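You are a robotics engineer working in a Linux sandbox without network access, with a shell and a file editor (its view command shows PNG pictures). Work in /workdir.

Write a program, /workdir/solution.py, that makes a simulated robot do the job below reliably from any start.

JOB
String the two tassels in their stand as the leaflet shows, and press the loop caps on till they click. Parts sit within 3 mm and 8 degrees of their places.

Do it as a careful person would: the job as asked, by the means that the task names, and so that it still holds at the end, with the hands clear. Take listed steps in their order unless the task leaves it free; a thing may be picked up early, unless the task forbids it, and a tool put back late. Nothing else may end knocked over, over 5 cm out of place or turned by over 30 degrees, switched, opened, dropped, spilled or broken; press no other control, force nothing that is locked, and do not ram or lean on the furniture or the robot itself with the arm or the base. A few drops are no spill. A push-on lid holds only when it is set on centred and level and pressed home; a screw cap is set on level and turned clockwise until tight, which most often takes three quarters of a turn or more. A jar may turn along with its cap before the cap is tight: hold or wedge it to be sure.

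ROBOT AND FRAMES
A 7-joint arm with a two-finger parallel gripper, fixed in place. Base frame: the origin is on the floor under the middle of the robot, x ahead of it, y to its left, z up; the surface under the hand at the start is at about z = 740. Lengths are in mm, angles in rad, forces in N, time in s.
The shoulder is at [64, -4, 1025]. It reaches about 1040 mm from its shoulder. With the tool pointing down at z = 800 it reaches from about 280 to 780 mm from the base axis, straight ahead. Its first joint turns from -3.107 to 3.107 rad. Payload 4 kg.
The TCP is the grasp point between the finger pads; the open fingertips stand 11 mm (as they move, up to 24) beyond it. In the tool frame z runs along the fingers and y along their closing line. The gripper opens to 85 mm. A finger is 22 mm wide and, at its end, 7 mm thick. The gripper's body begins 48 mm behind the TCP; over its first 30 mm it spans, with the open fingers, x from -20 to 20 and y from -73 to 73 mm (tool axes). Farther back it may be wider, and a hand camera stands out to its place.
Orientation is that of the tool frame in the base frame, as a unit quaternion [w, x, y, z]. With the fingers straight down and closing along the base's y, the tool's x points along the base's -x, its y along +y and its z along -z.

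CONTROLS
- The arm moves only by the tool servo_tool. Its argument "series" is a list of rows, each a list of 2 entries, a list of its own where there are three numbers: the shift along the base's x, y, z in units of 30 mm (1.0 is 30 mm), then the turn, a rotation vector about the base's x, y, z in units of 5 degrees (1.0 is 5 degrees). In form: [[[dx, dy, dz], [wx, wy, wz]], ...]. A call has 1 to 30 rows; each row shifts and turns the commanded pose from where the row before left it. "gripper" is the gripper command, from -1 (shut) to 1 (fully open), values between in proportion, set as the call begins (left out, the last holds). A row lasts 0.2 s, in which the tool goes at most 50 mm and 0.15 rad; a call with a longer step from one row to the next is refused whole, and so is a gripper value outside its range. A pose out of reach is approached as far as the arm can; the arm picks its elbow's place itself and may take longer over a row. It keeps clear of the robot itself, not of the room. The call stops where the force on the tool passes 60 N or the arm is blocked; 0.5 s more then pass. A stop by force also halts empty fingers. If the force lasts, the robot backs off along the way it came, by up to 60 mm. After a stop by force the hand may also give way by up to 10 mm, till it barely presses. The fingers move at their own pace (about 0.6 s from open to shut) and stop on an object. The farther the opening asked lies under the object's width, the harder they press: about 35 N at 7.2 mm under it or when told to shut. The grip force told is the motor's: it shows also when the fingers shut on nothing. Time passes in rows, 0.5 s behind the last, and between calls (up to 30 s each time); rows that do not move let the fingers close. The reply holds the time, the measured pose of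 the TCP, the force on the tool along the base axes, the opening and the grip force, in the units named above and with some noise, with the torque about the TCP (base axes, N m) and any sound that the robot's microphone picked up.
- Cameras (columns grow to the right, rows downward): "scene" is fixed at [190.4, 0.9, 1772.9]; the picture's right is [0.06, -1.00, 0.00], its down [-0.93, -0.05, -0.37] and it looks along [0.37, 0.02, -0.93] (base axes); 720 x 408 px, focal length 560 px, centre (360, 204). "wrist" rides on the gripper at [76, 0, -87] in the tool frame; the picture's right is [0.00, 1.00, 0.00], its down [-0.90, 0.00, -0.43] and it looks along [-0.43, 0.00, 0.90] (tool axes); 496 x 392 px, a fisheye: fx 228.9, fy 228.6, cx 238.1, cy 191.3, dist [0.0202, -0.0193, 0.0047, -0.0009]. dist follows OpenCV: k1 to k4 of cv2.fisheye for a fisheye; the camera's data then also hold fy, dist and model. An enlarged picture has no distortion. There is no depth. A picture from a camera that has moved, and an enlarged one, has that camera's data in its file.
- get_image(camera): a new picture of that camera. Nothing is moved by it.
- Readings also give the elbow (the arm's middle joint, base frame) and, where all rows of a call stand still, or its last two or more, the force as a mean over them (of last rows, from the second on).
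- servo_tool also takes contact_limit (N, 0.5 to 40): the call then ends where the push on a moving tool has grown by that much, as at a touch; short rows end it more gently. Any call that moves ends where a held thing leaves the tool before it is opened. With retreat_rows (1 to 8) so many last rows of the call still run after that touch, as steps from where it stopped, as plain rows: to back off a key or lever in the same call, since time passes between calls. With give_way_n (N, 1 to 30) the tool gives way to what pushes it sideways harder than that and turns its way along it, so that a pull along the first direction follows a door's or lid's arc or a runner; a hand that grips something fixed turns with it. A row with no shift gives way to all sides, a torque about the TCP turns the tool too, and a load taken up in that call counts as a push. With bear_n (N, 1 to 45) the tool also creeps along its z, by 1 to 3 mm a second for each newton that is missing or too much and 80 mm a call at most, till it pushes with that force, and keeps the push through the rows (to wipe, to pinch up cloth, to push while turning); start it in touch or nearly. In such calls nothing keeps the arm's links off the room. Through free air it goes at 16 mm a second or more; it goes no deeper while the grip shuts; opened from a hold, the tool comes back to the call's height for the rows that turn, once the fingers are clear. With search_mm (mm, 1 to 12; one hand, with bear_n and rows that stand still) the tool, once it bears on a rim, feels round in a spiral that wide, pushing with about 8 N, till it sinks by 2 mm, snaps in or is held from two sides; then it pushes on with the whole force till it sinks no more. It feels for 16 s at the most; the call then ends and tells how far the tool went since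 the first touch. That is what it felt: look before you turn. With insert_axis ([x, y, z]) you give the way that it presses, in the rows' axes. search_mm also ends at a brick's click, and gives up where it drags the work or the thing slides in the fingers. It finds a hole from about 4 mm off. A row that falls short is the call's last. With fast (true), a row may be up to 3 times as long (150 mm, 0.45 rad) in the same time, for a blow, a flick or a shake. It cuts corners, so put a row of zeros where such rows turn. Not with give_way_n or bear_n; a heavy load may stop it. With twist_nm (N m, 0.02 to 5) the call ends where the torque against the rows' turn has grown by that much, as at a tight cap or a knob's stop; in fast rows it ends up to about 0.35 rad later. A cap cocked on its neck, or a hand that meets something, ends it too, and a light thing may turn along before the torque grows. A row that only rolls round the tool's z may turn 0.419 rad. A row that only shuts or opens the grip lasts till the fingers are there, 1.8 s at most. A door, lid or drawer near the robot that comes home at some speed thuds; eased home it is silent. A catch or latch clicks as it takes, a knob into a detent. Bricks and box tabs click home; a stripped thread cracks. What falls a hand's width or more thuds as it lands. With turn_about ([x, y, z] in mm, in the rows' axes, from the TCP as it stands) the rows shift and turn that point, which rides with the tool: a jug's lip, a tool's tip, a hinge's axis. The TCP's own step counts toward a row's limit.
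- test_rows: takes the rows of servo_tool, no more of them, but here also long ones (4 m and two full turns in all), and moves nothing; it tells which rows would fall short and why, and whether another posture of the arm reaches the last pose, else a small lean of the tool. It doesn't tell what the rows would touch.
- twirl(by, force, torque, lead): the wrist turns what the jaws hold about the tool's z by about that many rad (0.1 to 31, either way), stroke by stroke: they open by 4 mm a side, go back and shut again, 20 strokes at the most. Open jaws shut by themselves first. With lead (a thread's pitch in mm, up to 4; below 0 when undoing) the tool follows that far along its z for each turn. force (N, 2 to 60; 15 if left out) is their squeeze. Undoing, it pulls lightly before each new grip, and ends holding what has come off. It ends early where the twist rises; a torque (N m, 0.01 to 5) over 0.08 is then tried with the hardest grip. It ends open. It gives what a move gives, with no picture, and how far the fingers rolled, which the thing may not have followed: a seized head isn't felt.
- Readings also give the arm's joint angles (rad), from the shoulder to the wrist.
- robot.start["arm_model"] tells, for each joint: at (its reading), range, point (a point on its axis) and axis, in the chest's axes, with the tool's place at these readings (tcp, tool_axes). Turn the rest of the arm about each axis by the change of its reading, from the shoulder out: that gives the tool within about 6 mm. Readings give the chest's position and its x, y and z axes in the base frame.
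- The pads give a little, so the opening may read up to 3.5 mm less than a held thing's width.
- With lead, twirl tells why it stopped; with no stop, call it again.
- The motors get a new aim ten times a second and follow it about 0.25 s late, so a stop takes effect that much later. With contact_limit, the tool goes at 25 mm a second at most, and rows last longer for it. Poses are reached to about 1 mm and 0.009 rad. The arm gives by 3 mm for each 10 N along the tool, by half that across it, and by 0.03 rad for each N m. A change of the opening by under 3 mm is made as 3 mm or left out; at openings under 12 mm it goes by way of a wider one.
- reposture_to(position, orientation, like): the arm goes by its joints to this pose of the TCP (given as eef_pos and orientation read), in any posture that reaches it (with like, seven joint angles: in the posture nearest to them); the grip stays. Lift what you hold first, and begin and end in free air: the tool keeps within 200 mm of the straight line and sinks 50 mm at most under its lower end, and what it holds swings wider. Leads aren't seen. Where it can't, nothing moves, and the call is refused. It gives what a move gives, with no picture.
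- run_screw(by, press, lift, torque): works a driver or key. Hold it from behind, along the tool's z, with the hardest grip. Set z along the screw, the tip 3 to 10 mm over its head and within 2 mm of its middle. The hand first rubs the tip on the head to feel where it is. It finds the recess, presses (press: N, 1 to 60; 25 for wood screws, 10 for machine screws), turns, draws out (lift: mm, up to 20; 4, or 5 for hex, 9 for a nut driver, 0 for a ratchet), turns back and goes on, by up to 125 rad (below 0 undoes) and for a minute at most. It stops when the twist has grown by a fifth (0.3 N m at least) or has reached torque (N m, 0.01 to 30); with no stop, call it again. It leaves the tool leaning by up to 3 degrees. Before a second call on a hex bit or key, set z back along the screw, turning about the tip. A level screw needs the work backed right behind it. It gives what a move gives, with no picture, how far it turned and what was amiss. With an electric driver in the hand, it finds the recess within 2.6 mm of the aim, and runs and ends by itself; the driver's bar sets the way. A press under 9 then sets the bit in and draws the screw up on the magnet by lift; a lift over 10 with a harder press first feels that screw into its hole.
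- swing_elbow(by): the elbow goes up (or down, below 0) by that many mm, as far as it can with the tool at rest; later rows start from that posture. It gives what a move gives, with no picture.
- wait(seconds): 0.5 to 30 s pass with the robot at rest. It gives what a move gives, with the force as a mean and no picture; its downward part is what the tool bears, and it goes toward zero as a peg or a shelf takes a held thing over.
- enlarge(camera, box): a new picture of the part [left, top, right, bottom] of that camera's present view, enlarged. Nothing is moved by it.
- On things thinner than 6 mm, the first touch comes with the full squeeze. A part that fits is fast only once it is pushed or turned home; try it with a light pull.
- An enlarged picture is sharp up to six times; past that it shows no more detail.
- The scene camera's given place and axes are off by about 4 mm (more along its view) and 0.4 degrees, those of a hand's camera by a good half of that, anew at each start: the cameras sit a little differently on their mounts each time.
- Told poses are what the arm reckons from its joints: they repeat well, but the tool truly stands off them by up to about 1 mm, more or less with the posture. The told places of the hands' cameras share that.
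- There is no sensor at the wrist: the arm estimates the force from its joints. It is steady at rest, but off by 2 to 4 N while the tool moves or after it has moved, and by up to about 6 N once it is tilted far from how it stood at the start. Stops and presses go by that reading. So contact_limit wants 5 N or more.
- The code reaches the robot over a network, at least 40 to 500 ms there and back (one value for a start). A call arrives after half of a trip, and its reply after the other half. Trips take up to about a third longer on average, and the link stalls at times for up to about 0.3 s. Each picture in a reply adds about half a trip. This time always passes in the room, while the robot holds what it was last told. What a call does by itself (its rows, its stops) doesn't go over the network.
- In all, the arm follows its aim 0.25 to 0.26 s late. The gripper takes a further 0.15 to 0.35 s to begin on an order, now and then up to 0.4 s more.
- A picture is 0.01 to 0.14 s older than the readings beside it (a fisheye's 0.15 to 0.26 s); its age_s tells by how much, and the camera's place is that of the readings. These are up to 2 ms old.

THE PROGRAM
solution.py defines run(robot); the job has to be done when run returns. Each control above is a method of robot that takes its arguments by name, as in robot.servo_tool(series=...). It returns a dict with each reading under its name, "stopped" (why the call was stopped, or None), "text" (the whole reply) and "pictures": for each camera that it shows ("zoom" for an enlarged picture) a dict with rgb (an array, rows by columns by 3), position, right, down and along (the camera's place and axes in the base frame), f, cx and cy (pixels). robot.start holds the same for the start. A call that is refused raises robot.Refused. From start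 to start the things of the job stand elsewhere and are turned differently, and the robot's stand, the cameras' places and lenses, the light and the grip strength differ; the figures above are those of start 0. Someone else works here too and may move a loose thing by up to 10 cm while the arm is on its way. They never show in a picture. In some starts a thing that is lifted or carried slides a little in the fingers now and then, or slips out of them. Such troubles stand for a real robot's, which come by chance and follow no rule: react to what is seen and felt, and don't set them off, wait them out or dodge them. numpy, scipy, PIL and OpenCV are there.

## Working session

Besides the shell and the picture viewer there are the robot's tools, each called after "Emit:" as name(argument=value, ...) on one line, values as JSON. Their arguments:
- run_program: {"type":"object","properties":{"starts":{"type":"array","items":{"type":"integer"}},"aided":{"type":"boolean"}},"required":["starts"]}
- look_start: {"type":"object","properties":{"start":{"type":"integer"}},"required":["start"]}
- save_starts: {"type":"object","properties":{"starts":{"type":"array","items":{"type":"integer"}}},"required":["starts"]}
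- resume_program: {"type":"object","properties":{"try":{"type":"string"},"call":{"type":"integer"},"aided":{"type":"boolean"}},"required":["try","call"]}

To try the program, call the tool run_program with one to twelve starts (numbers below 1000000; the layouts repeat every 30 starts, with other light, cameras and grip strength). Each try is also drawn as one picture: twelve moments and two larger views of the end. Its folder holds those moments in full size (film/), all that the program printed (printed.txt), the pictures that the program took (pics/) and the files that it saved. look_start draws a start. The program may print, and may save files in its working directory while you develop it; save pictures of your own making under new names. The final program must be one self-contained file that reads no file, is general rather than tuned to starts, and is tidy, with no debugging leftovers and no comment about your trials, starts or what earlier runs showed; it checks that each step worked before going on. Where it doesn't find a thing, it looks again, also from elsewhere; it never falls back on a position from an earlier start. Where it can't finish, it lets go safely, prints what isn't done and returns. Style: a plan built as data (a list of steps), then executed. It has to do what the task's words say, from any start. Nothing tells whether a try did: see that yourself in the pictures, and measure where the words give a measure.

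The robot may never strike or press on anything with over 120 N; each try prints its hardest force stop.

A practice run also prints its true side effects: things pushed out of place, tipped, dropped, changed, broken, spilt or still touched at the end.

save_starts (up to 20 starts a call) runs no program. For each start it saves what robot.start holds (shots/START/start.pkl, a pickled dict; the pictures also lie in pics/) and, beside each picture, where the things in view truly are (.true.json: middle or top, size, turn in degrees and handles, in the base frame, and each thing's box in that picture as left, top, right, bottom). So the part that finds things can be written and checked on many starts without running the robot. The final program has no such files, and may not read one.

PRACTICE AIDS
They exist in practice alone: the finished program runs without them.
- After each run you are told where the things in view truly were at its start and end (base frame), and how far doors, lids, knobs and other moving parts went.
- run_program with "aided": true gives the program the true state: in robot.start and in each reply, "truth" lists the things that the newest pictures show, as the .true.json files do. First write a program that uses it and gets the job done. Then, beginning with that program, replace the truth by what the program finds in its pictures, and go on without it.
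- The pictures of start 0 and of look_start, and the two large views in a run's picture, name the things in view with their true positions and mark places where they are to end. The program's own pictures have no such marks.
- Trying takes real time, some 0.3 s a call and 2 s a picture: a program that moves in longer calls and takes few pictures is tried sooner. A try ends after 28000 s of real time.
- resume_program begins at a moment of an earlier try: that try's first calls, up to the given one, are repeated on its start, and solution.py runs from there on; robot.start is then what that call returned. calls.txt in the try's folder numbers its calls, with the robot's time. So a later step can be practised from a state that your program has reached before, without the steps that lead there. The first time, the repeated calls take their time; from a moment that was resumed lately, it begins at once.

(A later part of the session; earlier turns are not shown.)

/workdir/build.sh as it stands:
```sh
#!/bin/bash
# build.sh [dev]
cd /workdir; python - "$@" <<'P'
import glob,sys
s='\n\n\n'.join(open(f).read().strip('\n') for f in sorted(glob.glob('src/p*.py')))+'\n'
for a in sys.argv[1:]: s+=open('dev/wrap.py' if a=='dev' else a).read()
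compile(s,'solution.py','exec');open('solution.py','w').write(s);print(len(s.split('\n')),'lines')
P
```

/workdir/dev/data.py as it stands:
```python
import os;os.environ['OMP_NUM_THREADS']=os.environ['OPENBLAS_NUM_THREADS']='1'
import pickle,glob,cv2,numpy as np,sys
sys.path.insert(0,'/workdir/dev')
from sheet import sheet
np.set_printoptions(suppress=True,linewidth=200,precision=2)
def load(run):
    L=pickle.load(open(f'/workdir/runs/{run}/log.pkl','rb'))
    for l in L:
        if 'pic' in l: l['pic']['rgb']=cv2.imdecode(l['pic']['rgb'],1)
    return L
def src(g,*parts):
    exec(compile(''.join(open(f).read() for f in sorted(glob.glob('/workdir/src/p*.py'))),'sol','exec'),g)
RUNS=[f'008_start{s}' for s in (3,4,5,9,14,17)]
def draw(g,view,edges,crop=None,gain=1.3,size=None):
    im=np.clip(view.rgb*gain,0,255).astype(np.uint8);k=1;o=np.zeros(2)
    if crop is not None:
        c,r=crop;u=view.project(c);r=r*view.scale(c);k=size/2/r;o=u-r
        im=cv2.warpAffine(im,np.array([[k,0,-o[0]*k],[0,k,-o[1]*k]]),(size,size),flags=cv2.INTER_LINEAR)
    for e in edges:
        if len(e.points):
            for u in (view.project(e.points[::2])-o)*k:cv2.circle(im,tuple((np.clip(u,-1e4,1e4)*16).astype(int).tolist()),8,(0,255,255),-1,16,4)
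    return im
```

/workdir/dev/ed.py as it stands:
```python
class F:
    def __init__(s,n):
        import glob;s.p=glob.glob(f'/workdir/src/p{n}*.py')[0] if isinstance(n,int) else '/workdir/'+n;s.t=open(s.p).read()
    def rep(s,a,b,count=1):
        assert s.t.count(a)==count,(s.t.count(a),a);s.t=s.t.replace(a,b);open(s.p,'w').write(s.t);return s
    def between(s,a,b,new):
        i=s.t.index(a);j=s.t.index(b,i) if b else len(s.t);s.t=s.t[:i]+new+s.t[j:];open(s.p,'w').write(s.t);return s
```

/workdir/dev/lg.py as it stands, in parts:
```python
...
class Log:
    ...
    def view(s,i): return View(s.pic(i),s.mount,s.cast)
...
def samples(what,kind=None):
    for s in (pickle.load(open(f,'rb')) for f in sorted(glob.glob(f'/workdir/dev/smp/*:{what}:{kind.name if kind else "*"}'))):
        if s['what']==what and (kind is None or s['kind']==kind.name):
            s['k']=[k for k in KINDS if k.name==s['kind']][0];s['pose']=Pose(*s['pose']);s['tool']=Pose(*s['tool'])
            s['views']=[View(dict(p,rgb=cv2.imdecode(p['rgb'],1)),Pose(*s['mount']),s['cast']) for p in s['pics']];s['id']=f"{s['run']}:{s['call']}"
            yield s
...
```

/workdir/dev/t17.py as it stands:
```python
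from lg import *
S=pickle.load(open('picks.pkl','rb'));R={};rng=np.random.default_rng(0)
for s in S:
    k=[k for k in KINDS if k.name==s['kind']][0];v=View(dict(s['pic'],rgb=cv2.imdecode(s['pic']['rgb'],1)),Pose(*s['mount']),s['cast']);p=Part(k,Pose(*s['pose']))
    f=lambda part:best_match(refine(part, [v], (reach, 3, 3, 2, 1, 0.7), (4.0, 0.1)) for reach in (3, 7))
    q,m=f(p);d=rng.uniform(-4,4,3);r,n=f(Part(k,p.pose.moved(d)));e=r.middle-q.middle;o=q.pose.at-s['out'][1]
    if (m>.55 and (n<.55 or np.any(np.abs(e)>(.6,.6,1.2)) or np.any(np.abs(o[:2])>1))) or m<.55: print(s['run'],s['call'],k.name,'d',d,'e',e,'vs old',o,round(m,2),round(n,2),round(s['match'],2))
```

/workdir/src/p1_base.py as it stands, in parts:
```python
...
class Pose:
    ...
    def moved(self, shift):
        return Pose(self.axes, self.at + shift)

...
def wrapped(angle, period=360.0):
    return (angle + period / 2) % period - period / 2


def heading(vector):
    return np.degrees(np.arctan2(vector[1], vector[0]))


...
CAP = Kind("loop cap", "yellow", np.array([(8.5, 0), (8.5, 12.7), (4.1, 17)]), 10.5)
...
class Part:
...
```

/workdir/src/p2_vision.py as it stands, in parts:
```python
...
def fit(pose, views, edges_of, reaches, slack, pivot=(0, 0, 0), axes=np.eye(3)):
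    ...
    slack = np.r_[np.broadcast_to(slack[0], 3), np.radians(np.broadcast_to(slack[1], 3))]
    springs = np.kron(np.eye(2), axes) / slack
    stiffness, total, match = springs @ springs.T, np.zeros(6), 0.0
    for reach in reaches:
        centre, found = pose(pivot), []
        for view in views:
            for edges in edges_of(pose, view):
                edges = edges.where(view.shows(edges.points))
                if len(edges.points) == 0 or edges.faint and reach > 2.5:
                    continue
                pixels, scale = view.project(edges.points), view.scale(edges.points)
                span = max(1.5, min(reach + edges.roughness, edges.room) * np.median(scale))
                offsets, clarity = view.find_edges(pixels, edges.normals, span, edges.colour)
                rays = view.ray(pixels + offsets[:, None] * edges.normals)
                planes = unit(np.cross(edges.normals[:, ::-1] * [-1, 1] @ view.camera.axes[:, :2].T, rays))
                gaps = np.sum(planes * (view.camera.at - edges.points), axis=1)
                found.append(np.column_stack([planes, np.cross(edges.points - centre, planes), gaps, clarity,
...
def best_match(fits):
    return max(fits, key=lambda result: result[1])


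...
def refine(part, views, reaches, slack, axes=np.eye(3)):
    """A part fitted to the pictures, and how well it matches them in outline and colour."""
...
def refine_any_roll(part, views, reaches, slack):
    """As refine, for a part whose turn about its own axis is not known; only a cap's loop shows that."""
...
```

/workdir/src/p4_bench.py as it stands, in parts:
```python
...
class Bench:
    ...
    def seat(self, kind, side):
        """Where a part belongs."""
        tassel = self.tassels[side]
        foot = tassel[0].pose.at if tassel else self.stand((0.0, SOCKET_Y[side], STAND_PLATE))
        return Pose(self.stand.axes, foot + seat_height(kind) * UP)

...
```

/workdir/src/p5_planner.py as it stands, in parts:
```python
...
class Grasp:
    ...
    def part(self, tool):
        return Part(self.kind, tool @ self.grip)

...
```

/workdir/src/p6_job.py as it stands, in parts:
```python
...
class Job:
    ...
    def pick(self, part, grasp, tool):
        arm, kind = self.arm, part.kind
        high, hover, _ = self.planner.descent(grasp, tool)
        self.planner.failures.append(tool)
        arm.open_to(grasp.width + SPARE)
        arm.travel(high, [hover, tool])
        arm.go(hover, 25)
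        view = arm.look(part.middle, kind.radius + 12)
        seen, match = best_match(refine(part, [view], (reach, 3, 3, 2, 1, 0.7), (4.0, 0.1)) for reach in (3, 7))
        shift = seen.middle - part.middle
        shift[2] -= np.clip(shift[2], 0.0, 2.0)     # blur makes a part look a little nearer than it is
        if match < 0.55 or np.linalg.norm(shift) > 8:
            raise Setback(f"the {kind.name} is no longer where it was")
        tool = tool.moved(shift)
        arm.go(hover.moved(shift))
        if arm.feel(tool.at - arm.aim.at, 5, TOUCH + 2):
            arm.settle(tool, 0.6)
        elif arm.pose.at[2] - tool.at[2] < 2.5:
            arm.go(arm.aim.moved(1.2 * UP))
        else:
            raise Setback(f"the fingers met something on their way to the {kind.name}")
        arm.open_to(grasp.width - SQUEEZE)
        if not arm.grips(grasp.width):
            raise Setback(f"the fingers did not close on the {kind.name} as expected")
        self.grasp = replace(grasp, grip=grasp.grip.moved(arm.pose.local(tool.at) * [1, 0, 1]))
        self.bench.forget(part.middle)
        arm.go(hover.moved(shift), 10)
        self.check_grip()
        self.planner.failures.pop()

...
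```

```bash
cd /workdir/dev && python - <<'E'
from ed import F
F(2).rep("edges.faint and reach > 2.5","edges.faint and reach > 4")
F(6).rep("        seen, match = best_match(refine(part, [view], (reach, 3, 3, 2, 1, 0.7), (4.0, 0.1)) for reach in (3, 7))","        seen, match = best_match(refine(part, [view], (*first, 2, 1, 0.7), (4.0, 0.1)) for first in ([7, 5, 5], [3]))")
F('dev/t17.py').rep("(reach, 3, 3, 2, 1, 0.7), (4.0, 0.1)) for reach in (3, 7))","(*first, 2, 1, 0.7), (4.0, 0.1)) for first in ([7, 5, 5], [3]))").rep("o[:2])>1))) or m<.55","o[:2])>1.5) and '61' not in s['run']))").rep("    if (m>","    if m>.55 and '61' not in s['run']: R.setdefault(k.name,[]).append((q.middle-p.middle)[2])\n    if (m>")
open('t17.py','a').write("for k,z in R.items(): print(k,np.mean(z).round(2),np.std(z).round(2),min(z).round(1),max(z).round(1))\n")
E
timeout 400 python t17.py; cd ..; ./build.sh dev
```

```text
014_start2 997 loop cap d [0.62 0.82 3.7 ] e [ 1.27  3.32 -4.91] vs old [-0.09 -0.22  0.71] 0.88 0.68 0.64
014_start32 870 loop cap d [ 3.93 -1.88  2.65] e [ 0.06 -0.02 -0.03] vs old [-2.81  0.82  1.6 ] 0.84 0.83 0.73
014_start9 801 loop cap d [-3.08  1.35 -3.95] e [  6.35  -3.76 -14.14] vs old [-0.79  0.3   0.89] 0.86 0.56 0.85
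017_start43 802 loop cap d [-3.89 -3.11 -2.71] e [-2.46 -0.53 -0.96] vs old [-0.08 -0.02  0.09] 0.89 0.54 0.89
017_start47 889 loop cap d [-0.48  1.25 -3.89] e [ 0.07 -0.03 -0.07] vs old [ 2.1  -0.85 -1.84] 0.82 0.82 0.79
017_start62 415 collar d [ 2.54 -2.03  2.88] e [-0.02 -0.02  1.25] vs old [-0.01 -0.   -0.37] 1.0 0.99 1.0
tassel skirt -0.2 0.53 -1.3 1.3
ruff 1.34 0.92 -0.8 2.8
bell mould 0.8 0.6 -0.8 2.3
collar 0.87 0.52 -0.4 1.7
ball mould 1.33 0.7 -0.1 2.9
disc bead 0.46 0.68 -0.9 2.9
small bead 0.74 0.7 -0.6 2.3
loop cap 0.06 0.71 -1.9 1.7
1767 lines
```

```bash
cd /workdir/dev && python - <<'E'
from ed import F
F(6).between("        shift = seen.middle - part.middle\n","        if match < 0.55",'''        shift, sight = seen.middle - part.middle, view.camera.at - part.middle
        shift -= np.clip(shift[2], 0.0, 2.0) * sight / max(sight[2], 50)    # blur makes a part look a little nearer
''')
E
cd ..; ./build.sh dev
```

```text
1767 lines
```

Emit:
run_program(starts=[40,61,63,64,65,66,67,68,69,70,71,72], aided=true)

```text
start 40: the program ran to its end; ended at 1418 s after 947 calls; force stops 0; side effects: none; picture: runs/021_start40/film.png
truly, at the start (base frame, mm): tassel skirt middle [696.0, 296.0, 841.0], turned -165.0 degrees; ruff middle [627.0, 126.0, 755.0], turned 13.0 degrees; bell mould middle [433.0, 179.0, 759.0], turned -49.0 degrees; collar middle [691.0, 55.0, 753.0], turned -38.0 degrees; ball mould middle [501.0, 190.0, 762.0], turned 52.0 degrees; disc bead middle [301.0, -16.0, 744.0], turned 165.0 degrees; small bead middle [716.0, 4.0, 757.0], turned 55.0 degrees; tassel skirt middle [613.0, -462.0, 841.0], turned 87.0 degrees; ruff middle [705.0, -148.0, 755.0], turned -46.0 degrees; bell mould middle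 [298.0, -322.0, 755.0], turned 41.0 degrees; collar middle [415.0, -260.0, 744.0], turned -85.0 degrees; ball mould middle [535.0, -249.0, 762.0], turned -172.0 degrees; disc bead middle [722.0, -413.0, 753.0], turned 4.0 degrees; small bead middle [467.0, -296.0, 757.0], turned -59.0 degrees; loop cap middle [669.0, 222.0, 757.0], turned -91.0 degrees; loop cap middle [498.0, -366.0, 757.0], turned -133.0 degrees
truly, at the end (base frame, mm): tassel skirt middle [524.0, -50.0, 861.0], turned -143.0 degrees; ruff middle [524.0, -50.0, 847.0], turned 23.0 degrees; bell mould middle [524.0, -50.0, 868.0], turned -4.0 degrees; collar middle [524.0, -49.0, 887.0], turned -45.0 degrees; ball mould middle [523.0, -181.0, 905.0], turned 12.0 degrees; disc bead middle [524.0, -50.0, 923.0], turned -15.0 degrees; small bead middle [524.0, -50.0, 936.0], turned 58.0 degrees; tassel skirt middle [523.0, -180.0, 861.0], turned 151.0 degrees; ruff middle [523.0, -180.0, 847.0], turned -136.0 degrees; bell mould middle [524.0, -181.0, 868.0], turned 119.0 degrees; collar middle [524.0, -180.0, 887.0], turned -115.0 degrees; ball mould middle [524.0, -50.0, 905.0], turned 90.0 degrees; disc bead middle [522.0, -180.0, 923.0], turned 14.0 degrees; small bead middle [522.0, -180.0, 936.0], turned -52.0 degrees; loop cap middle [524.0, -50.0, 961.0], turned -90.0 degrees; loop cap middle [523.0, -180.0, 961.0], turned 90.0 degrees
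Both tassels are strung, and both caps have clicked.

start 61: the program ran to its end; ended at 1551 s after 1011 calls; force stops 0; side effects: none; picture: runs/021_start61/film.png
truly, at the start (base frame, mm): tassel skirt middle [705.0, 313.0, 841.0], turned -80.0 degrees; ruff middle [708.0, 79.0, 755.0], turned 155.0 degrees; bell mould middle [528.0, 135.0, 763.0], turned 28.0 degrees; collar middle [570.0, 307.0, 753.0], turned -108.0 degrees; ball mould middle [458.0, 145.0, 753.0], turned -22.0 degrees; disc bead middle [434.0, 68.0, 744.0], turned -73.0 degrees; small bead middle [482.0, 230.0, 750.0], turned -110.0 degrees; tassel skirt middle [719.0, -183.0, 841.0], turned 41.0 degrees; ruff middle [493.0, -261.0, 754.0], turned 29.0 degrees; bell mould middle [362.0, -289.0, 755.0], turned -117.0 degrees; collar middle [590.0, -345.0, 753.0], turned -28.0 degrees; ball mould middle [614.0, -469.0, 762.0], turned -3.0 degrees; disc bead middle [708.0, -404.0, 753.0], turned -109.0 degrees; small bead middle [703.0, -324.0, 757.0], turned -24.0 degrees; loop cap middle [636.0, 80.0, 757.0], turned 107.0 degrees; loop cap middle [644.0, -197.0, 757.0], turned 117.0 degrees
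truly, at the end (base frame, mm): tassel skirt middle [574.0, -131.0, 861.0], turned -80.0 degrees; ruff middle [574.0, 0.0, 847.0], turned 152.0 degrees; bell mould middle [575.0, 1.0, 868.0], turned 35.0 degrees; collar middle [574.0, 0.0, 887.0], turned -132.0 degrees; ball mould middle [575.0, 0.0, 905.0], turned -85.0 degrees; disc bead middle [574.0, 0.0, 923.0], turned 69.0 degrees; small bead middle [575.0, 0.0, 936.0], turned 168.0 degrees; tassel skirt middle [574.0, 0.0, 861.0], turned 13.0 degrees; ruff middle [574.0, -130.0, 847.0], turned -161.0 degrees; bell mould middle [574.0, -131.0, 868.0], turned -38.0 degrees; collar middle [574.0, -130.0, 887.0], turned -8.0 degrees; ball mould middle [573.0, -131.0, 905.0], turned 19.0 degrees; disc bead middle [573.0, -130.0, 923.0], turned -85.0 degrees; small bead middle [574.0, -131.0, 936.0], turned -14.0 degrees; loop cap middle [574.0, 0.0, 961.0], turned -90.0 degrees; loop cap middle [574.0, -130.0, 961.0], turned 91.0 degrees
press the left loop cap on: the cap is not seen sitting as the leaflet shows
press the left loop cap on: the cap is not seen sitting as the leaflet shows
Both tassels are strung, and both caps have clicked.

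start 63: the program ran to its end; ended at 1177 s after 935 calls; force stops 0; side effects: none; picture: runs/021_start63/film.png
truly, at the start (base frame, mm): tassel skirt middle [693.0, 327.0, 841.0], turned 171.0 degrees; ruff middle [438.0, 167.0, 746.0], turned -155.0 degrees; bell mould middle [510.0, 345.0, 763.0], turned -15.0 degrees; collar middle [693.0, 173.0, 753.0], turned 129.0 degrees; ball mould middle [777.0, 342.0, 762.0], turned 80.0 degrees; disc bead middle [730.0, 79.0, 753.0], turned -95.0 degrees; small bead middle [546.0, 452.0, 757.0], turned 104.0 degrees; tassel skirt middle [666.0, -247.0, 841.0], turned -166.0 degrees; ruff middle [666.0, -382.0, 755.0], turned 139.0 degrees; bell mould middle [486.0, -128.0, 760.0], turned -102.0 degrees; collar middle [416.0, -409.0, 744.0], turned -18.0 degrees; ball mould middle [695.0, -89.0, 762.0], turned 142.0 degrees; disc bead middle [677.0, -171.0, 753.0], turned -9.0 degrees; small bead middle [784.0, -187.0, 757.0], turned 64.0 degrees; loop cap middle [587.0, 391.0, 757.0], turned 137.0 degrees; loop cap middle [735.0, -177.0, 757.0], turned -18.0 degrees
truly, at the end (base frame, mm): tassel skirt middle [573.0, 99.0, 861.0], turned 111.0 degrees; ruff middle [573.0, 99.0, 847.0], turned -122.0 degrees; bell mould middle [573.0, -30.0, 868.0], turned -56.0 degrees; collar middle [574.0, 100.0, 887.0], turned 52.0 degrees; ball mould middle [573.0, -31.0, 905.0], turned 50.0 degrees; disc bead middle [574.0, 99.0, 923.0], turned -99.0 degrees; small bead middle [573.0, 100.0, 936.0], turned 74.0 degrees; tassel skirt middle [573.0, -31.0, 861.0], turned -102.0 degrees; ruff middle [573.0, -30.0, 847.0], turned 172.0 degrees; bell mould middle [573.0, 99.0, 868.0], turned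 74.0 degrees; collar middle [573.0, -30.0, 887.0], turned 33.0 degrees; ball mould middle [573.0, 99.0, 905.0], turned 82.0 degrees; disc bead middle [572.0, -31.0, 923.0], turned 1.0 degrees; small bead middle [574.0, -31.0, 936.0], turned 79.0 degrees; loop cap middle [573.0, 100.0, 961.0], turned 90.0 degrees; loop cap middle [573.0, -30.0, 961.0], turned 90.0 degrees
Both tassels are strung, and both caps have clicked.

start 64: the program ran to its end; ended at 1368 s after 1134 calls; force stops 0; side effects: none; picture: runs/021_start64/film.png
truly, at the start (base frame, mm): tassel skirt middle [490.0, 384.0, 841.0], turned -69.0 degrees; ruff middle [655.0, 350.0, 755.0], turned 117.0 degrees; bell mould middle [561.0, 520.0, 763.0], turned -121.0 degrees; collar middle [375.0, 394.0, 744.0], turned -139.0 degrees; ball mould middle [677.0, 444.0, 762.0], turned -15.0 degrees; disc bead middle [398.0, 341.0, 744.0], turned 56.0 degrees; small bead middle [507.0, 604.0, 757.0], turned 159.0 degrees; tassel skirt middle [630.0, -94.0, 841.0], turned -81.0 degrees; ruff middle [560.0, -234.0, 755.0], turned 54.0 degrees; bell mould middle [720.0, -120.0, 763.0], turned -29.0 degrees; collar middle [704.0, 53.0, 753.0], turned -97.0 degrees; ball mould middle [386.0, -19.0, 755.0], turned -141.0 degrees; disc bead middle [463.0, -124.0, 753.0], turned -173.0 degrees; small bead middle [694.0, -28.0, 757.0], turned 47.0 degrees; loop cap middle [500.0, 463.0, 757.0], turned 164.0 degrees; loop cap middle [682.0, 108.0, 757.0], turned 21.0 degrees
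truly, at the end (base frame, mm): tassel skirt middle [524.0, 249.0, 861.0], turned -123.0 degrees; ruff middle [523.0, 250.0, 847.0], turned 40.0 degrees; bell mould middle [523.0, 249.0, 868.0], turned -138.0 degrees; collar middle [523.0, 250.0, 887.0], turned -156.0 degrees; ball mould middle [523.0, 249.0, 905.0], turned -18.0 degrees; disc bead middle [523.0, 250.0, 923.0], turned 35.0 degrees; small bead middle [524.0, 120.0, 936.0], turned 119.0 degrees; tassel skirt middle [524.0, 120.0, 861.0], turned -10.0 degrees; ruff middle [523.0, 119.0, 847.0], turned 74.0 degrees; bell mould middle [524.0, 119.0, 868.0], turned -18.0 degrees; collar middle [523.0, 119.0, 887.0], turned -168.0 degrees; ball mould middle [524.0, 120.0, 905.0], turned -26.0 degrees; disc bead middle [524.0, 120.0, 923.0], turned 178.0 degrees; small bead middle [524.0, 249.0, 936.0], turned 76.0 degrees; loop cap middle [524.0, 120.0, 961.0], turned 90.0 degrees; loop cap middle [524.0, 250.0, 961.0], turned 90.0 degrees
string the left bell mould: the bell mould is no longer where it was
set the right loop cap on: a move was cut short (stopped in row 12: the held thing left the tool; the commanded pose is now the measured one)
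set the right loop cap on: a move was cut short (stopped in row 14: the held thing left the tool; the commanded pose is now the measured one)
Both tassels are strung, and both caps have clicked.

start 65: the program ran to its end; ended at 1480 s after 1054 calls; force stops 0; side effects: none; picture: runs/021_start65/film.png
truly, at the start (base frame, mm): tassel skirt middle [930.0, -85.0, 841.0], turned -108.0 degrees; ruff middle [605.0, 117.0, 746.0], turned -104.0 degrees; bell mould middle [718.0, -213.0, 763.0], turned 103.0 degrees; collar middle [810.0, -273.0, 753.0], turned -135.0 degrees; ball mould middle [702.0, -305.0, 762.0], turned -93.0 degrees; disc bead middle [740.0, -139.0, 753.0], turned 119.0 degrees; small bead middle [604.0, -103.0, 757.0], turned 47.0 degrees; tassel skirt middle [344.0, -593.0, 841.0], turned -165.0 degrees; ruff middle [284.0, -341.0, 746.0], turned -50.0 degrees; bell mould middle [320.0, -445.0, 763.0], turned 166.0 degrees; collar middle [362.0, -279.0, 744.0], turned -145.0 degrees; ball mould middle [393.0, -345.0, 762.0], turned -22.0 degrees; disc bead middle [561.0, -413.0, 753.0], turned -57.0 degrees; small bead middle [513.0, -573.0, 757.0], turned 4.0 degrees; loop cap middle [637.0, -41.0, 748.0], turned -73.0 degrees; loop cap middle [628.0, -448.0, 757.0], turned -2.0 degrees
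truly, at the end (base frame, mm): tassel skirt middle [526.0, -286.0, 861.0], turned -59.0 degrees; ruff middle [617.0, -194.0, 847.0], turned -138.0 degrees; bell mould middle [617.0, -194.0, 868.0], turned 104.0 degrees; collar middle [617.0, -195.0, 887.0], turned -128.0 degrees; ball mould middle [618.0, -195.0, 905.0], turned -149.0 degrees; disc bead middle [617.0, -194.0, 923.0], turned -175.0 degrees; small bead middle [617.0, -194.0, 936.0], turned 70.0 degrees; tassel skirt middle [617.0, -194.0, 861.0], turned -149.0 degrees; ruff middle [525.0, -286.0, 847.0], turned -73.0 degrees; bell mould middle [526.0, -285.0, 868.0], turned -174.0 degrees; collar middle [525.0, -286.0, 887.0], turned -178.0 degrees; ball mould middle [525.0, -286.0, 905.0], turned -6.0 degrees; disc bead middle [526.0, -286.0, 923.0], turned 3.0 degrees; small bead middle [525.0, -285.0, 936.0], turned 20.0 degrees; loop cap middle [617.0, -194.0, 961.0], turned 45.0 degrees; loop cap middle [526.0, -286.0, 961.0], turned 45.0 degrees
stand a skirt in the left socket: a move was cut short (stopped in row 5: the held thing left the tool; the commanded pose is now the measured one)
string the right disc bead: the disc bead is no longer where it was
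Both tassels are strung, and both caps have clicked.

start 66: the program ran to its end; ended at 1264 s after 941 calls; force stops 0; side effects: none; picture: runs/021_start66/film.png
truly, at the start (base frame, mm): tassel skirt middle [652.0, 288.0, 841.0], turned 51.0 degrees; ruff middle [380.0, -294.0, 746.0], turned -76.0 degrees; bell mould middle [572.0, 196.0, 763.0], turned 3.0 degrees; collar middle [654.0, 31.0, 753.0], turned 26.0 degrees; ball mould middle [693.0, -157.0, 762.0], turned -157.0 degrees; disc bead middle [455.0, 75.0, 753.0], turned 156.0 degrees; small bead middle [622.0, 207.0, 757.0], turned 13.0 degrees; tassel skirt middle [707.0, -452.0, 841.0], turned 36.0 degrees; ruff middle [501.0, -470.0, 755.0], turned -45.0 degrees; bell mould middle [551.0, -345.0, 763.0], turned 51.0 degrees; collar middle [679.0, -327.0, 753.0], turned -156.0 degrees; ball mould middle [621.0, -270.0, 762.0], turned -30.0 degrees; disc bead middle [584.0, -492.0, 753.0], turned -118.0 degrees; small bead middle [418.0, -356.0, 748.0], turned 86.0 degrees; loop cap middle [584.0, 56.0, 757.0], turned -4.0 degrees; loop cap middle [715.0, -213.0, 757.0], turned -122.0 degrees
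truly, at the end (base frame, mm): tassel skirt middle [524.0, -50.0, 861.0], turned -36.0 degrees; ruff middle [524.0, -51.0, 847.0], turned -75.0 degrees; bell mould middle [524.0, -50.0, 868.0], turned -46.0 degrees; collar middle [524.0, -51.0, 887.0], turned 20.0 degrees; ball mould middle [524.0, -51.0, 905.0], turned -147.0 degrees; disc bead middle [524.0, -50.0, 923.0], turned 85.0 degrees; small bead middle [523.0, -51.0, 936.0], turned -15.0 degrees; ruff middle [523.0, -181.0, 847.0], turned -15.0 degrees; bell mould middle [523.0, -180.0, 868.0], turned 64.0 degrees; collar middle [522.0, -181.0, 887.0], turned -86.0 degrees; ball mould middle [523.0, -182.0, 905.0], turned -101.0 degrees; disc bead middle [523.0, -181.0, 923.0], turned -94.0 degrees; small bead middle [524.0, -180.0, 936.0], turned 107.0 degrees; loop cap middle [524.0, -50.0, 961.0], turned 90.0 degrees; loop cap middle [523.0, -181.0, 961.0], turned 90.0 degrees; tassel stand middle [524.0, -116.0, 768.0], turned -90.0 degrees
Both tassels are strung, and both caps have clicked.

start 67: the program ran to its end; ended at 1238 s after 956 calls; force stops 0; side effects: none; picture: runs/021_start67/film.png
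truly, at the start (base frame, mm): tassel skirt middle [530.0, -482.0, 841.0], turned 88.0 degrees; ruff middle [594.0, -343.0, 755.0], turned 136.0 degrees; bell mould middle [606.0, -437.0, 763.0], turned -84.0 degrees; collar middle [703.0, -218.0, 753.0], turned 86.0 degrees; ball mould middle [458.0, -288.0, 762.0], turned -154.0 degrees; disc bead middle [616.0, -255.0, 753.0], turned 2.0 degrees; small bead middle [651.0, -166.0, 757.0], turned -106.0 degrees; tassel skirt middle [405.0, -652.0, 841.0], turned 79.0 degrees; ruff middle [295.0, -805.0, 755.0], turned -69.0 degrees; bell mould middle [121.0, -510.0, 755.0], turned 57.0 degrees; collar middle [138.0, -428.0, 744.0], turned 98.0 degrees; ball mould middle [204.0, -833.0, 762.0], turned 164.0 degrees; disc bead middle [158.0, -559.0, 753.0], turned 110.0 degrees; small bead middle [349.0, -745.0, 757.0], turned 84.0 degrees; loop cap middle [588.0, -223.0, 757.0], turned 45.0 degrees; loop cap middle [494.0, -569.0, 757.0], turned 14.0 degrees
truly, at the end (base frame, mm): tassel skirt middle [406.0, -406.0, 861.0], turned 40.0 degrees; ruff middle [406.0, -406.0, 847.0], turned 121.0 degrees; bell mould middle [407.0, -407.0, 868.0], turned -160.0 degrees; collar middle [314.0, -498.0, 887.0], turned 42.0 degrees; ball mould middle [407.0, -406.0, 905.0], turned -166.0 degrees; disc bead middle [406.0, -406.0, 923.0], turned -17.0 degrees; small bead middle [313.0, -497.0, 936.0], turned -151.0 degrees; ruff middle [313.0, -498.0, 847.0], turned -55.0 degrees; bell mould middle [314.0, -498.0, 868.0], turned 80.0 degrees; collar middle [405.0, -406.0, 887.0], turned 172.0 degrees; ball mould middle [313.0, -498.0, 905.0], turned -90.0 degrees; disc bead middle [314.0, -498.0, 923.0], turned 113.0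 degrees; small bead middle [406.0, -406.0, 936.0], turned 100.0 degrees; loop cap middle [314.0, -498.0, 961.0], turned 45.0 degrees; loop cap middle [406.0, -406.0, 961.0], turned -135.0 degrees; tassel stand middle [359.0, -452.0, 768.0], turned -135.0 degrees
Both tassels are strung, and both caps have clicked.

start 68: the program ran to its end; ended at 1355 s after 1017 calls; force stops 0; side effects: none; picture: runs/021_start68/film.png
truly, at the start (base frame, mm): tassel skirt middle [572.0, 392.0, 841.0], turned -95.0 degrees; ruff middle [516.0, 189.0, 755.0], turned -78.0 degrees; bell mould middle [662.0, 81.0, 763.0], turned 30.0 degrees; collar middle [664.0, 205.0, 753.0], turned -68.0 degrees; ball mould middle [318.0, 135.0, 753.0], turned -72.0 degrees; disc bead middle [505.0, 312.0, 753.0], turned 5.0 degrees; small bead middle [669.0, 411.0, 757.0], turned 161.0 degrees; tassel skirt middle [456.0, -251.0, 841.0], turned -115.0 degrees; ruff middle [584.0, -208.0, 755.0], turned -141.0 degrees; bell mould middle [389.0, -275.0, 755.0], turned -29.0 degrees; collar middle [575.0, -343.0, 753.0], turned -173.0 degrees; ball mould middle [686.0, -92.0, 762.0], turned 76.0 degrees; disc bead middle [655.0, -397.0, 753.0], turned 169.0 degrees; small bead middle [564.0, -411.0, 757.0], turned -2.0 degrees; loop cap middle [578.0, 129.0, 757.0], turned 77.0 degrees; loop cap middle [507.0, -361.0, 757.0], turned 18.0 degrees
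truly, at the end (base frame, mm): tassel skirt middle [524.0, -80.0, 861.0], turned -88.0 degrees; ruff middle [524.0, 49.0, 847.0], turned -31.0 degrees; bell mould middle [524.0, 50.0, 868.0], turned 92.0 degrees; collar middle [524.0, -81.0, 887.0], turned -98.0 degrees; ball mould middle [525.0, -80.0, 905.0], turned 165.0 degrees; disc bead middle [523.0, 49.0, 923.0], turned -26.0 degrees; small bead middle [523.0, 49.0, 936.0], turned 132.0 degrees; tassel skirt middle [524.0, 50.0, 861.0], turned -91.0 degrees; ruff middle [524.0, -81.0, 847.0], turned -120.0 degrees; bell mould middle [525.0, -80.0, 868.0], turned 40.0 degrees; collar middle [524.0, 49.0, 887.0], turned -136.0 degrees; ball mould middle [524.0, 50.0, 905.0], turned 94.0 degrees; disc bead middle [524.0, -80.0, 923.0], turned -168.0 degrees; small bead middle [524.0, -80.0, 936.0], turned 26.0 degrees; loop cap middle [524.0, 50.0, 961.0], turned 90.0 degrees; loop cap middle [524.0, -80.0, 961.0], turned 90.0 degrees
string the left ruff: the ruff is no longer where it was
string the left collar: a move was cut short (stopped in row 8: the held thing left the tool; the commanded pose is now the measured one)
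Both tassels are strung, and both caps have clicked.

start 69: the program ran to its end; ended at 1398 s after 1079 calls; force stops 0; side effects: none; picture: runs/021_start69/film.png
truly, at the start (base frame, mm): tassel skirt middle [329.0, 415.0, 758.0], turned -95.0 degrees; ruff middle [654.0, 102.0, 755.0], turned 155.0 degrees; bell mould middle [558.0, 167.0, 763.0], turned 80.0 degrees; collar middle [442.0, 209.0, 750.0], turned -126.0 degrees; ball mould middle [693.0, 256.0, 762.0], turned 107.0 degrees; disc bead middle [444.0, 121.0, 750.0], turned -90.0 degrees; small bead middle [724.0, 369.0, 757.0], turned 31.0 degrees; tassel skirt middle [715.0, -365.0, 841.0], turned -3.0 degrees; ruff middle [490.0, -389.0, 755.0], turned 51.0 degrees; bell mould middle [648.0, -376.0, 763.0], turned -156.0 degrees; collar middle [688.0, -210.0, 753.0], turned -41.0 degrees; ball mould middle [473.0, -188.0, 762.0], turned 180.0 degrees; disc bead middle [616.0, -128.0, 753.0], turned -92.0 degrees; small bead middle [605.0, -235.0, 757.0], turned 151.0 degrees; loop cap middle [568.0, 426.0, 748.0], turned 102.0 degrees; loop cap middle [712.0, -129.0, 757.0], turned -112.0 degrees
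truly, at the end (base frame, mm): tassel skirt middle [524.0, 49.0, 861.0], turned 160.0 degrees; ruff middle [524.0, 49.0, 847.0], turned -95.0 degrees; bell mould middle [523.0, 49.0, 868.0], turned 95.0 degrees; collar middle [524.0, 49.0, 887.0], turned 81.0 degrees; ball mould middle [523.0, 48.0, 905.0], turned 116.0 degrees; disc bead middle [523.0, 49.0, 923.0], turned 92.0 degrees; small bead middle [524.0, -80.0, 936.0], turned -7.0 degrees; tassel skirt middle [524.0, -80.0, 861.0], turned 66.0 degrees; ruff middle [524.0, -79.0, 847.0], turned 65.0 degrees; bell mould middle [525.0, -80.0, 868.0], turned -116.0 degrees; collar middle [524.0, -80.0, 887.0], turned -43.0 degrees; ball mould middle [524.0, -80.0, 905.0], turned -160.0 degrees; disc bead middle [524.0, -81.0, 923.0], turned 167.0 degrees; small bead middle [523.0, 48.0, 936.0], turned -177.0 degrees; loop cap middle [524.0, 49.0, 961.0], turned 90.0 degrees; loop cap middle [524.0, -80.0, 961.0], turned -90.0 degrees
string the left ball mould: the ball mould is no longer where it was
set the left loop cap on: a move was cut short (stopped in row 30: the held thing left the tool; the commanded pose is now the measured one)
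Both tassels are strung, and both caps have clicked.

start 70: the program ran to its end; ended at 1430 s after 985 calls; force stops 0; side effects: none; picture: runs/021_start70/film.png
truly, at the start (base frame, mm): tassel skirt middle [696.0, 296.0, 841.0], turned -165.0 degrees; ruff middle [627.0, 126.0, 755.0], turned 13.0 degrees; bell mould middle [433.0, 179.0, 759.0], turned -49.0 degrees; collar middle [691.0, 55.0, 753.0], turned -38.0 degrees; ball mould middle [501.0, 190.0, 762.0], turned 52.0 degrees; disc bead middle [301.0, -16.0, 744.0], turned 165.0 degrees; small bead middle [716.0, 4.0, 757.0], turned 55.0 degrees; tassel skirt middle [613.0, -462.0, 841.0], turned 87.0 degrees; ruff middle [705.0, -148.0, 755.0], turned -46.0 degrees; bell mould middle [298.0, -322.0, 755.0], turned 41.0 degrees; collar middle [415.0, -260.0, 744.0], turned -85.0 degrees; ball mould middle [535.0, -249.0, 762.0], turned -172.0 degrees; disc bead middle [722.0, -413.0, 753.0], turned 4.0 degrees; small bead middle [467.0, -296.0, 757.0], turned -59.0 degrees; loop cap middle [498.0, -366.0, 757.0], turned -133.0 degrees; tassel stand middle [524.0, -116.0, 768.0], turned -90.0 degrees
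truly, at the end (base frame, mm): tassel skirt middle [524.0, -50.0, 861.0], turned 111.0 degrees; ruff middle [524.0, -49.0, 847.0], turned -27.0 degrees; bell mould middle [524.0, -50.0, 868.0], turned 149.0 degrees; collar middle [524.0, -50.0, 887.0], turned -46.0 degrees; ball mould middle [524.0, -181.0, 905.0], turned 14.0 degrees; disc bead middle [524.0, -50.0, 923.0], turned 70.0 degrees; small bead middle [524.0, -49.0, 936.0], turned 58.0 degrees; ruff middle [524.0, -181.0, 847.0], turned -128.0 degrees; bell mould middle [524.0, -180.0, 868.0], turned 120.0 degrees; collar middle [524.0, -180.0, 887.0], turned -114.0 degrees; ball mould middle [524.0, -50.0, 905.0], turned 85.0 degrees; disc bead middle [523.0, -180.0, 923.0], turned 15.0 degrees; small bead middle [525.0, -180.0, 936.0], turned -59.0 degrees; loop cap middle [524.0, -50.0, 961.0], turned -90.0 degrees; loop cap middle [524.0, -180.0, 961.0], turned 90.0 degrees; tassel stand middle [524.0, -116.0, 768.0], turned -90.0 degrees
Both tassels are strung, and both caps have clicked.

start 71: the program ran to its end; ended at 1432 s after 963 calls; force stops 0; side effects: none; picture: runs/021_start71/film.png
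truly, at the start (base frame, mm): tassel skirt middle [526.0, 161.0, 841.0], turned -13.0 degrees; ruff middle [711.0, -85.0, 755.0], turned 83.0 degrees; bell mould middle [459.0, 175.0, 763.0], turned 102.0 degrees; collar middle [622.0, 76.0, 753.0], turned -90.0 degrees; ball mould middle [700.0, 61.0, 762.0], turned -138.0 degrees; disc bead middle [675.0, 154.0, 753.0], turned 119.0 degrees; small bead middle [728.0, 112.0, 757.0], turned 72.0 degrees; tassel skirt middle [603.0, -535.0, 841.0], turned 141.0 degrees; ruff middle [698.0, -501.0, 755.0], turned -102.0 degrees; bell mould middle [380.0, -252.0, 755.0], turned -19.0 degrees; collar middle [477.0, -263.0, 753.0], turned -174.0 degrees; ball mould middle [576.0, -443.0, 762.0], turned 179.0 degrees; disc bead middle [592.0, -379.0, 753.0], turned 86.0 degrees; small bead middle [688.0, -245.0, 757.0], turned -103.0 degrees; loop cap middle [426.0, 124.0, 748.0], turned 89.0 degrees; loop cap middle [408.0, -318.0, 748.0], turned 108.0 degrees
truly, at the end (base frame, mm): tassel skirt middle [524.0, -51.0, 861.0], turned 55.0 degrees; ruff middle [523.0, -51.0, 847.0], turned 165.0 degrees; bell mould middle [523.0, -51.0, 868.0], turned 31.0 degrees; collar middle [524.0, -51.0, 887.0], turned -125.0 degrees; ball mould middle [524.0, -51.0, 905.0], turned -149.0 degrees; disc bead middle [523.0, -51.0, 923.0], turned 101.0 degrees; small bead middle [524.0, -179.0, 936.0], turned 43.0 degrees; tassel skirt middle [524.0, -180.0, 861.0], turned -144.0 degrees; ruff middle [524.0, -179.0, 847.0], turned -82.0 degrees; bell mould middle [525.0, -179.0, 868.0], turned -55.0 degrees; collar middle [524.0, -179.0, 887.0], turned 120.0 degrees; ball mould middle [524.0, -179.0, 905.0], turned -163.0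 degrees; disc bead middle [524.0, -180.0, 923.0], turned 94.0 degrees; small bead middle [523.0, -50.0, 936.0], turned -91.0 degrees; loop cap middle [524.0, -51.0, 961.0], turned 90.0 degrees; loop cap middle [524.0, -179.0, 961.0], turned 90.0 degrees
Both tassels are strung, and both caps have clicked.

start 72: the program ran to its end; ended at 1356 s after 1091 calls; force stops 0; side effects: none; picture: runs/021_start72/film.png
truly, at the start (base frame, mm): tassel skirt middle [568.0, 376.0, 841.0], turned -10.0 degrees; ruff middle [469.0, 520.0, 754.0], turned 178.0 degrees; bell mould middle [373.0, 206.0, 755.0], turned 25.0 degrees; collar middle [407.0, 365.0, 744.0], turned 60.0 degrees; ball mould middle [666.0, 224.0, 762.0], turned -30.0 degrees; disc bead middle [710.0, 111.0, 753.0], turned -109.0 degrees; small bead middle [564.0, 478.0, 757.0], turned 91.0 degrees; tassel skirt middle [668.0, 47.0, 841.0], turned -70.0 degrees; ruff middle [340.0, -150.0, 746.0], turned 112.0 degrees; bell mould middle [734.0, -210.0, 763.0], turned -129.0 degrees; collar middle [460.0, -334.0, 753.0], turned 95.0 degrees; ball mould middle [509.0, -109.0, 762.0], turned 126.0 degrees; disc bead middle [704.0, -276.0, 753.0], turned 60.0 degrees; small bead middle [575.0, -154.0, 757.0], turned -134.0 degrees; loop cap middle [656.0, 352.0, 757.0], turned -178.0 degrees; loop cap middle [629.0, -193.0, 757.0], turned -19.0 degrees
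truly, at the end (base frame, mm): tassel skirt middle [523.0, 19.0, 861.0], turned 9.0 degrees; ruff middle [524.0, 149.0, 847.0], turned 110.0 degrees; bell mould middle [524.0, 150.0, 868.0], turned 72.0 degrees; collar middle [524.0, 149.0, 887.0], turned 31.0 degrees; ball mould middle [524.0, 149.0, 905.0], turned -14.0 degrees; disc bead middle [523.0, 149.0, 923.0], turned -92.0 degrees; small bead middle [523.0, 19.0, 936.0], turned 51.0 degrees; tassel skirt middle [524.0, 149.0, 861.0], turned -103.0 degrees; ruff middle [524.0, 19.0, 847.0], turned -160.0 degrees; bell mould middle [523.0, 18.0, 868.0], turned -69.0 degrees; collar middle [523.0, 18.0, 887.0], turned 161.0 degrees; ball mould middle [523.0, 19.0, 905.0], turned 140.0 degrees; disc bead middle [524.0, 18.0, 923.0], turned 0.0 degrees; small bead middle [524.0, 148.0, 936.0], turned -101.0 degrees; loop cap middle [524.0, 149.0, 961.0], turned 90.0 degrees; loop cap middle [523.0, 19.0, 961.0], turned 90.0 degrees
string the left ruff: a move was cut short (stopped in row 8: the held thing left the tool; the commanded pose is now the measured one)
string the right bell mould: a move was cut short (stopped in row 5: the held thing left the tool; the commanded pose is now the measured one)
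string the right ball mould: a move was cut short (stopped in row 5: the held thing left the tool; the commanded pose is now the measured one)
Both tassels are strung, and both caps have clicked.
```

```bash
cd /workdir && sed -n '/STEP set the left loop/,$p' runs/021_start61/trace.txt | cut -c1-230; grep -E 'FAIL (pick|look|locate|take|press)|stopped|REFUSED' runs/021*/trace.txt | grep -v 'held thing left' | sed 's/the force on the tool changed by as much as was asked; the commanded pose now lies on the r/touch/' | cut -c6-190
```

```text
761 STEP set the left loop cap on t 1194.0 2
770   measure [-28.5 144.4   8.5] tilt 90 err [-3.7  1.1  0.5] tilt 90 yaw 107.0 m 0.97
770   grasp phi 80.0 spot [ 0.   0.  -5.5] hand [ 17.4 -10.    0. ] t 0.1 m 0.0
782   pick open 16.8 shift [ 1.2  0.2 -2.7] m 0.93
782   low_way n 47 z [823, 860, 932, 941, 941, 941, 941, 941, 941, 941] t 0.1 m 0.0
793   look_at_held slid [ 0.1 -0.3 -0.1] turned [ 0.1 -0.5 -0.5] err [-1.6 -0.3 -1.1] tilt 1 yaw -10.0 m 0.87
793   locate_stem [  3.   62.4 201.5] m 1.0
800   line_up [ 0.6 -0.1  9. ] hand [-50.5  80.5   0.5] j [ 1.5  1.3  1.3  2.1  0.5  0.3 -2. ] F [0.2, 0.2, 0.4] m 1.0
801   lower [0.4 0.3 0.6] F [-0.8, 1.4, 1.0] m 0.0
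812   inspect ok [ 2.5  1.2 -3.1] tilt 0.3 twist 76.0 err [-2.1  2.2 -3. ] tilt 0 yaw -12.0 m 0.73
812 STEP press the left loop cap on t 1271.8 1
819   inspect ok [ 2.4  1.2 -3.4] tilt 0.9 twist 75.9 err [-2.2  2.2 -3.3] tilt 0 yaw -12.0 m 0.75
828   take_loop open 4.1 at [573.    1.7 987. ] shift [ 0.7 -0.4  0. ] m 0.95
840   SOUND heard: snap
841   press_till_click [(986.5, 17.5), (986.4, 20.3), (986.1, 21.8), (986.0, 23.4), (985.1, 23.0), (987.2, 0.1)] m 0.0
851   inspect ok [ 2.9  0.6 -1.4] tilt 1.3 twist -70.5 err [-2.8  1.4 -0.3] tilt 0 yaw -89.0 m 0.58
860   inspect ok [ 3.2  1.3 -4.2] tilt 2.3 twist -13.5 err [-2.8  2.3 -3.1] tilt 0 yaw -89.0 m 0.66
874   take_loop open 4.1 at [572.9   1.9 985.8] shift [ 0.2 -0.   0. ] m 0.76
875   press_till_click [(985.1, 0.5), (985.2, 0.7), (985.2, 0.7), (985.8, 0.0), (985.8, 0.2), (985.8, 0.4)] m 0.0
885   inspect ok [ 3.   1.2 -3.8] tilt 0.6 twist -80.8 err [-1.7  2.1 -2.7] tilt 0 yaw -90.0 m 0.75
894   inspect ok [ 3.   1.4 -4.3] tilt 2.2 twist 10.5 err [-2.   2.4 -3.2] tilt 0 yaw -90.0 m 0.67
908   take_loop open 4.1 at [572.3   2.5 985.5] shift [ 0.  -0.6  0. ] m 0.68
909   press_till_click [(985.4, 0.4), (985.4, 1.0), (985.6, 1.2), (985.6, 1.5), (985.5, 0.5), (985.5, 0.5)] m 0.0
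919   inspect ok [ 2.3  1.2 -4.5] tilt 1.1 twist 0.8 err [-2.2  2.3 -3.4] tilt 0 yaw -90.0 m 0.61
919 STEP set the right loop cap on t 1418.4 1
928   measure [ -20.5 -131.9    8.5] tilt 90 err [-2.8  3.2  0.5] tilt 90 yaw 118.0 m 0.84
928   grasp phi 74.0 spot [-0.  -0.  -4.5] hand [ 16.2 -16.    0. ] t 0.5 m 0.0
940   pick open 17.2 shift [ 1.3 -0.8 -3.2] m 0.94
940   low_way n 34 z [825, 913, 967, 994, 1012, 1012, 1012] t 0.1 m 0.0
951   look_at_held slid [-1.2 -0.3 -0. ] turned [-1.4  0.3  2. ] err [-0.6  3.6  0.8] tilt 2 yaw 67.0 m 0.9
951   locate_stem [  2.4 -61.9 203.2] m 1.0
958   line_up [ 0.1 -0.6  9.2] hand [29.9 73.6 -1.5] j [-0.9  0.7  0.   2.1 -1.6  1.2  2.8] F [-1.8, 2.1, -1.9] m 1.0
959   lower [ 0.3 -0.   1.1] F [-1.1, 0.6, -1.4] m 0.0
970   inspect ok [ 1.   1.7 -3.1] tilt 0.5 twist -25.5 err [-1.8  2.7 -3. ] tilt 0 yaw 67.0 m 0.65
970 STEP press the right loop cap on t 1493.9 0
977   inspect ok [ 1.3  1.5 -3.3] tilt 0.3 twist -25.3 err [-1.6  2.5 -3.2] tilt 0 yaw 67.0 m 0.77
991   take_loop open 4.1 at [ 572.1 -128.6  986.3] shift [-0.  -0.8  0. ] m 0.92
999   SOUND heard: snap
1000   press_till_click [(986.1, 8.0), (986.1, 9.3), (985.8, 11.9), (985.7, 14.0), (984.9, 14.5), (986.9, 0.3)] m 0.0
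1010   inspect ok [ 1.3  1.3 -4.4] tilt 0.7 twist 0.7 err [-1.5  2.3 -3.3] tilt 0 yaw 91.0 m 0.85
1010 STEP take the hand clear t 1548.4 0
021_start61/trace.txt:600   stopped servo_tool stopped in row 3: toucho [569.2, 1.8, 967.4] [0.0, 0.7, -0.2]
021_start64/trace.txt:283   FAIL pick the bell mould is no longer where it was [0.0, 0.0]
021_start65/trace.txt:701   FAIL pick the disc bead is no longer where it was [0.0, 0.0]
021_start66/trace.txt:480   stopped servo_tool stopped in row 10: touch [516.2, -49.1, 919.8] [-0.9, 1.9, 0.6]
021_start68/trace.txt:163   FAIL pick the ruff is no longer where it was [0.06, 0.01]
021_start69/trace.txt:85   stopped servo_tool stopped in row 2: toucho [518.5, 39.7, 835.8] [1.2, 0.5, -1.3]
021_start69/trace.txt:497   FAIL pick the ball mould is no longer where it was [0.04, 0.04]
021_start70/trace.txt:350 REFUSED reposture_to it found no way there; nothing moved
021_start70/trace.txt:828 REFUSED reposture_to it found no way there; nothing moved
021_start72/trace.txt:323   stopped servo_tool stopped in row 18: touch [518.7, 148.8, 879.7] [2.1, -0.5, 2.9]
021_start72/trace.txt:678 REFUSED reposture_to it found no way there; nothing moved
021_start72/trace.txt:731   stopped servo_tool stopped in row 5: toucho [522.9, 150.8, 946.1] [3.2, -0.8, 2.7]
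```

```bash
cd /workdir/dev && python mk.py && cat > t23.py <<'E'
from lg import *
rng=np.random.default_rng(0);amp=float(sys.argv[1]);R=[]
for n,s in enumerate(samples('inspect',CAP)):
    t=s['truth']
    if t is None or abs(t['centre'][2]-962)>3 or (n%3 and '61' not in s['run']) or (amp and '61' in s['run']): continue
    d=rng.uniform(-amp,amp,3);seat=Part(CAP,s['pose'].moved(d));V=s['views'];o=[]
    p=seat
    for k in range(2):
        p,m=refine_any_roll(Part(CAP,seat.pose.moved(p.middle-seat.middle)),V,(4,2.5,2,1.5,1,1),(3.,(1.,1.,15.)))
        o+=[wrapped(heading(p.pose.axes[:,0])-t['yaw']-90,180),m]
    R.append(o)
    if max(abs(o[0]),abs(o[2]))>5 or min(o[1],o[3])<.55: print(s['id'],d,np.array(o))
R=np.array(R);print(len(R),np.median(np.abs(R),0))
E
timeout 550 python t23.py 0 > /tmp/a.txt & timeout 550 python t23.py 3.5; wait; cat /tmp/a.txt
```

```text
010_start0:857 [ 0.96 -1.61 -3.21] [11.44  0.79  0.64  0.83]
010_start9:874 [ 3.05  2.21 -3.48] [ 46.07   0.54 -49.33   0.59]
011_start1:1064 [ 2.5  -3.26  1.61] [83.4   0.45  1.59  0.56]
011_start1:975 [-2.27  2.54  0.29] [82.67  0.73 -0.01  0.89]
012_start11:969 [3.37 1.3  1.05] [7.09 0.42 1.89 0.5 ]
012_start12:1084 [ 1.32 -0.78 -2.55] [-88.51   0.07  88.45   0.07]
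012_start12:1282 [ 1.55  0.18 -1.33] [-74.86   0.07  88.86   0.07]
012_start12:1480 [-0.1   2.73  3.04] [ 86.24   0.07 -84.78   0.07]
012_start13:1046 [-1.    0.5  -1.25] [-83.19   0.07 -89.08   0.07]
012_start13:1273 [ 0.66 -1.13 -0.76] [-81.08   0.07 -80.96   0.07]
012_start13:895 [ 2.73 -1.91  0.86] [-66.18   0.47 -78.81   0.47]
012_start14:942 [-1.82  2.64 -3.09] [-72.84   0.72  -1.09   0.83]
012_start15:908 [ 2.07 -1.89 -3.14] [-33.41   0.47 -26.48   0.49]
012_start16:946 [-2.1   3.09 -0.94] [-9.83  0.56  0.55  0.58]
012_start6:921 [-0.6   1.64  1.48] [ 6.73  0.8  -1.36  0.84]
012_start7:1027 [ 3.02 -2.7   1.6 ] [60.56  0.51 -2.23  0.53]
012_start7:986 [2.55 3.37 3.2 ] [82.88  0.48 -2.42  0.52]
012_start8:834 [-2.46  3.31  2.73] [64.15  0.46 -0.69  0.6 ]
013_start12:871 [ 2.11  2.96 -1.64] [-19.4    0.53  -8.55   0.52]
014_start0:848 [-3.22  1.62  0.8 ] [-2.93  0.59 -6.85  0.65]
014_start0:939 [-3.3   1.53 -3.39] [-15.56   0.62  -0.11   0.68]
014_start2:1077 [ 2.72 -1.92 -2.63] [-9.07  0.61  1.26  0.59]
014_start33:948 [-3.43 -0.94 -2.95] [16.18  0.48  1.55  0.68]
014_start3:956 [ 3.11 -2.61  2.55] [64.74  0.53 -0.88  0.73]
014_start5:953 [ 3.46 -1.29 -2.22] [-73.04   0.58 -52.42   0.55]
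014_start9:1000 [2.66 2.19 1.18] [-11.46   0.74  -0.15   0.85]
014_start9:849 [3.21 2.98 1.74] [4.19 0.43 0.83 0.83]
014_start9:993 [ 2.52 -1.77 -2.51] [-8.01  0.82 -0.21  0.86]
015_start34:850 [-0.73  2.87  0.43] [29.62  0.61 -4.19  0.66]
015_start35:895 [ 0.5  -3.46  1.91] [-10.22   0.57  15.51   0.55]
015_start36:889 [-2.19  1.21 -2.13] [-11.81   0.5   -0.24   0.58]
016_start37:867 [ 1.58 -2.89 -0.73] [ 0.24  0.45 12.6   0.46]
016_start38:982 [-2.99 -3.01  2.58] [89.15  0.39 12.7   0.6 ]
017_start43:951 [ 3.46  1.97 -0.1 ] [28.53  0.4   8.31  0.49]
017_start45:841 [-0.54  2.64 -2.89] [-13.86   0.57 -14.83   0.56]
017_start47:934 [ 1.71  2.46 -2.53] [ -4.06   0.59 -16.96   0.6 ]
017_start60:928 [ 0.49 -2.84 -0.76] [55.7   0.71 -0.27  0.84]
021_start64:943 [-2.61  1.58 -1.54] [-71.93   0.07 -74.04   0.07]
021_start65:929 [-0.11  2.79 -2.9 ] [ 21.96   0.55 -32.89   0.51]
021_start67:912 [-3.33 -2.36  2.68] [ 74.73   0.58 -11.72   0.55]
021_start69:943 [-2.98 -1.78  0.52] [-17.4    0.45  -0.5    0.8 ]
021_start71:920 [ 2.81 -1.11 -1.83] [81.55  0.6  68.81  0.57]
122 [1.01 0.8  0.81 0.82]
012_start12:1084 [0. 0. 0.] [89.86  0.07 87.77  0.07]
012_start12:1282 [0. 0. 0.] [ 89.84   0.07 -75.09   0.07]
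012_start12:1480 [0. 0. 0.] [-85.85   0.07  75.54   0.07]
012_start13:1046 [0. 0. 0.] [ 89.48   0.07 -89.14   0.06]
012_start13:1273 [0. 0. 0.] [-85.04   0.06 -76.27   0.06]
021_start61:851 [0. 0. 0.] [-70.69   0.58   1.54   0.76]
021_start61:860 [0. 0. 0.] [-13.74   0.64   1.37   0.82]
021_start61:885 [0. 0. 0.] [-80.06   0.74   1.84   0.84]
021_start61:894 [0. 0. 0.] [11.29  0.65  1.81  0.83]
021_start64:943 [0. 0. 0.] [-89.05   0.07 -75.94   0.07]
132 [0.72 0.84 0.71 0.84]
```

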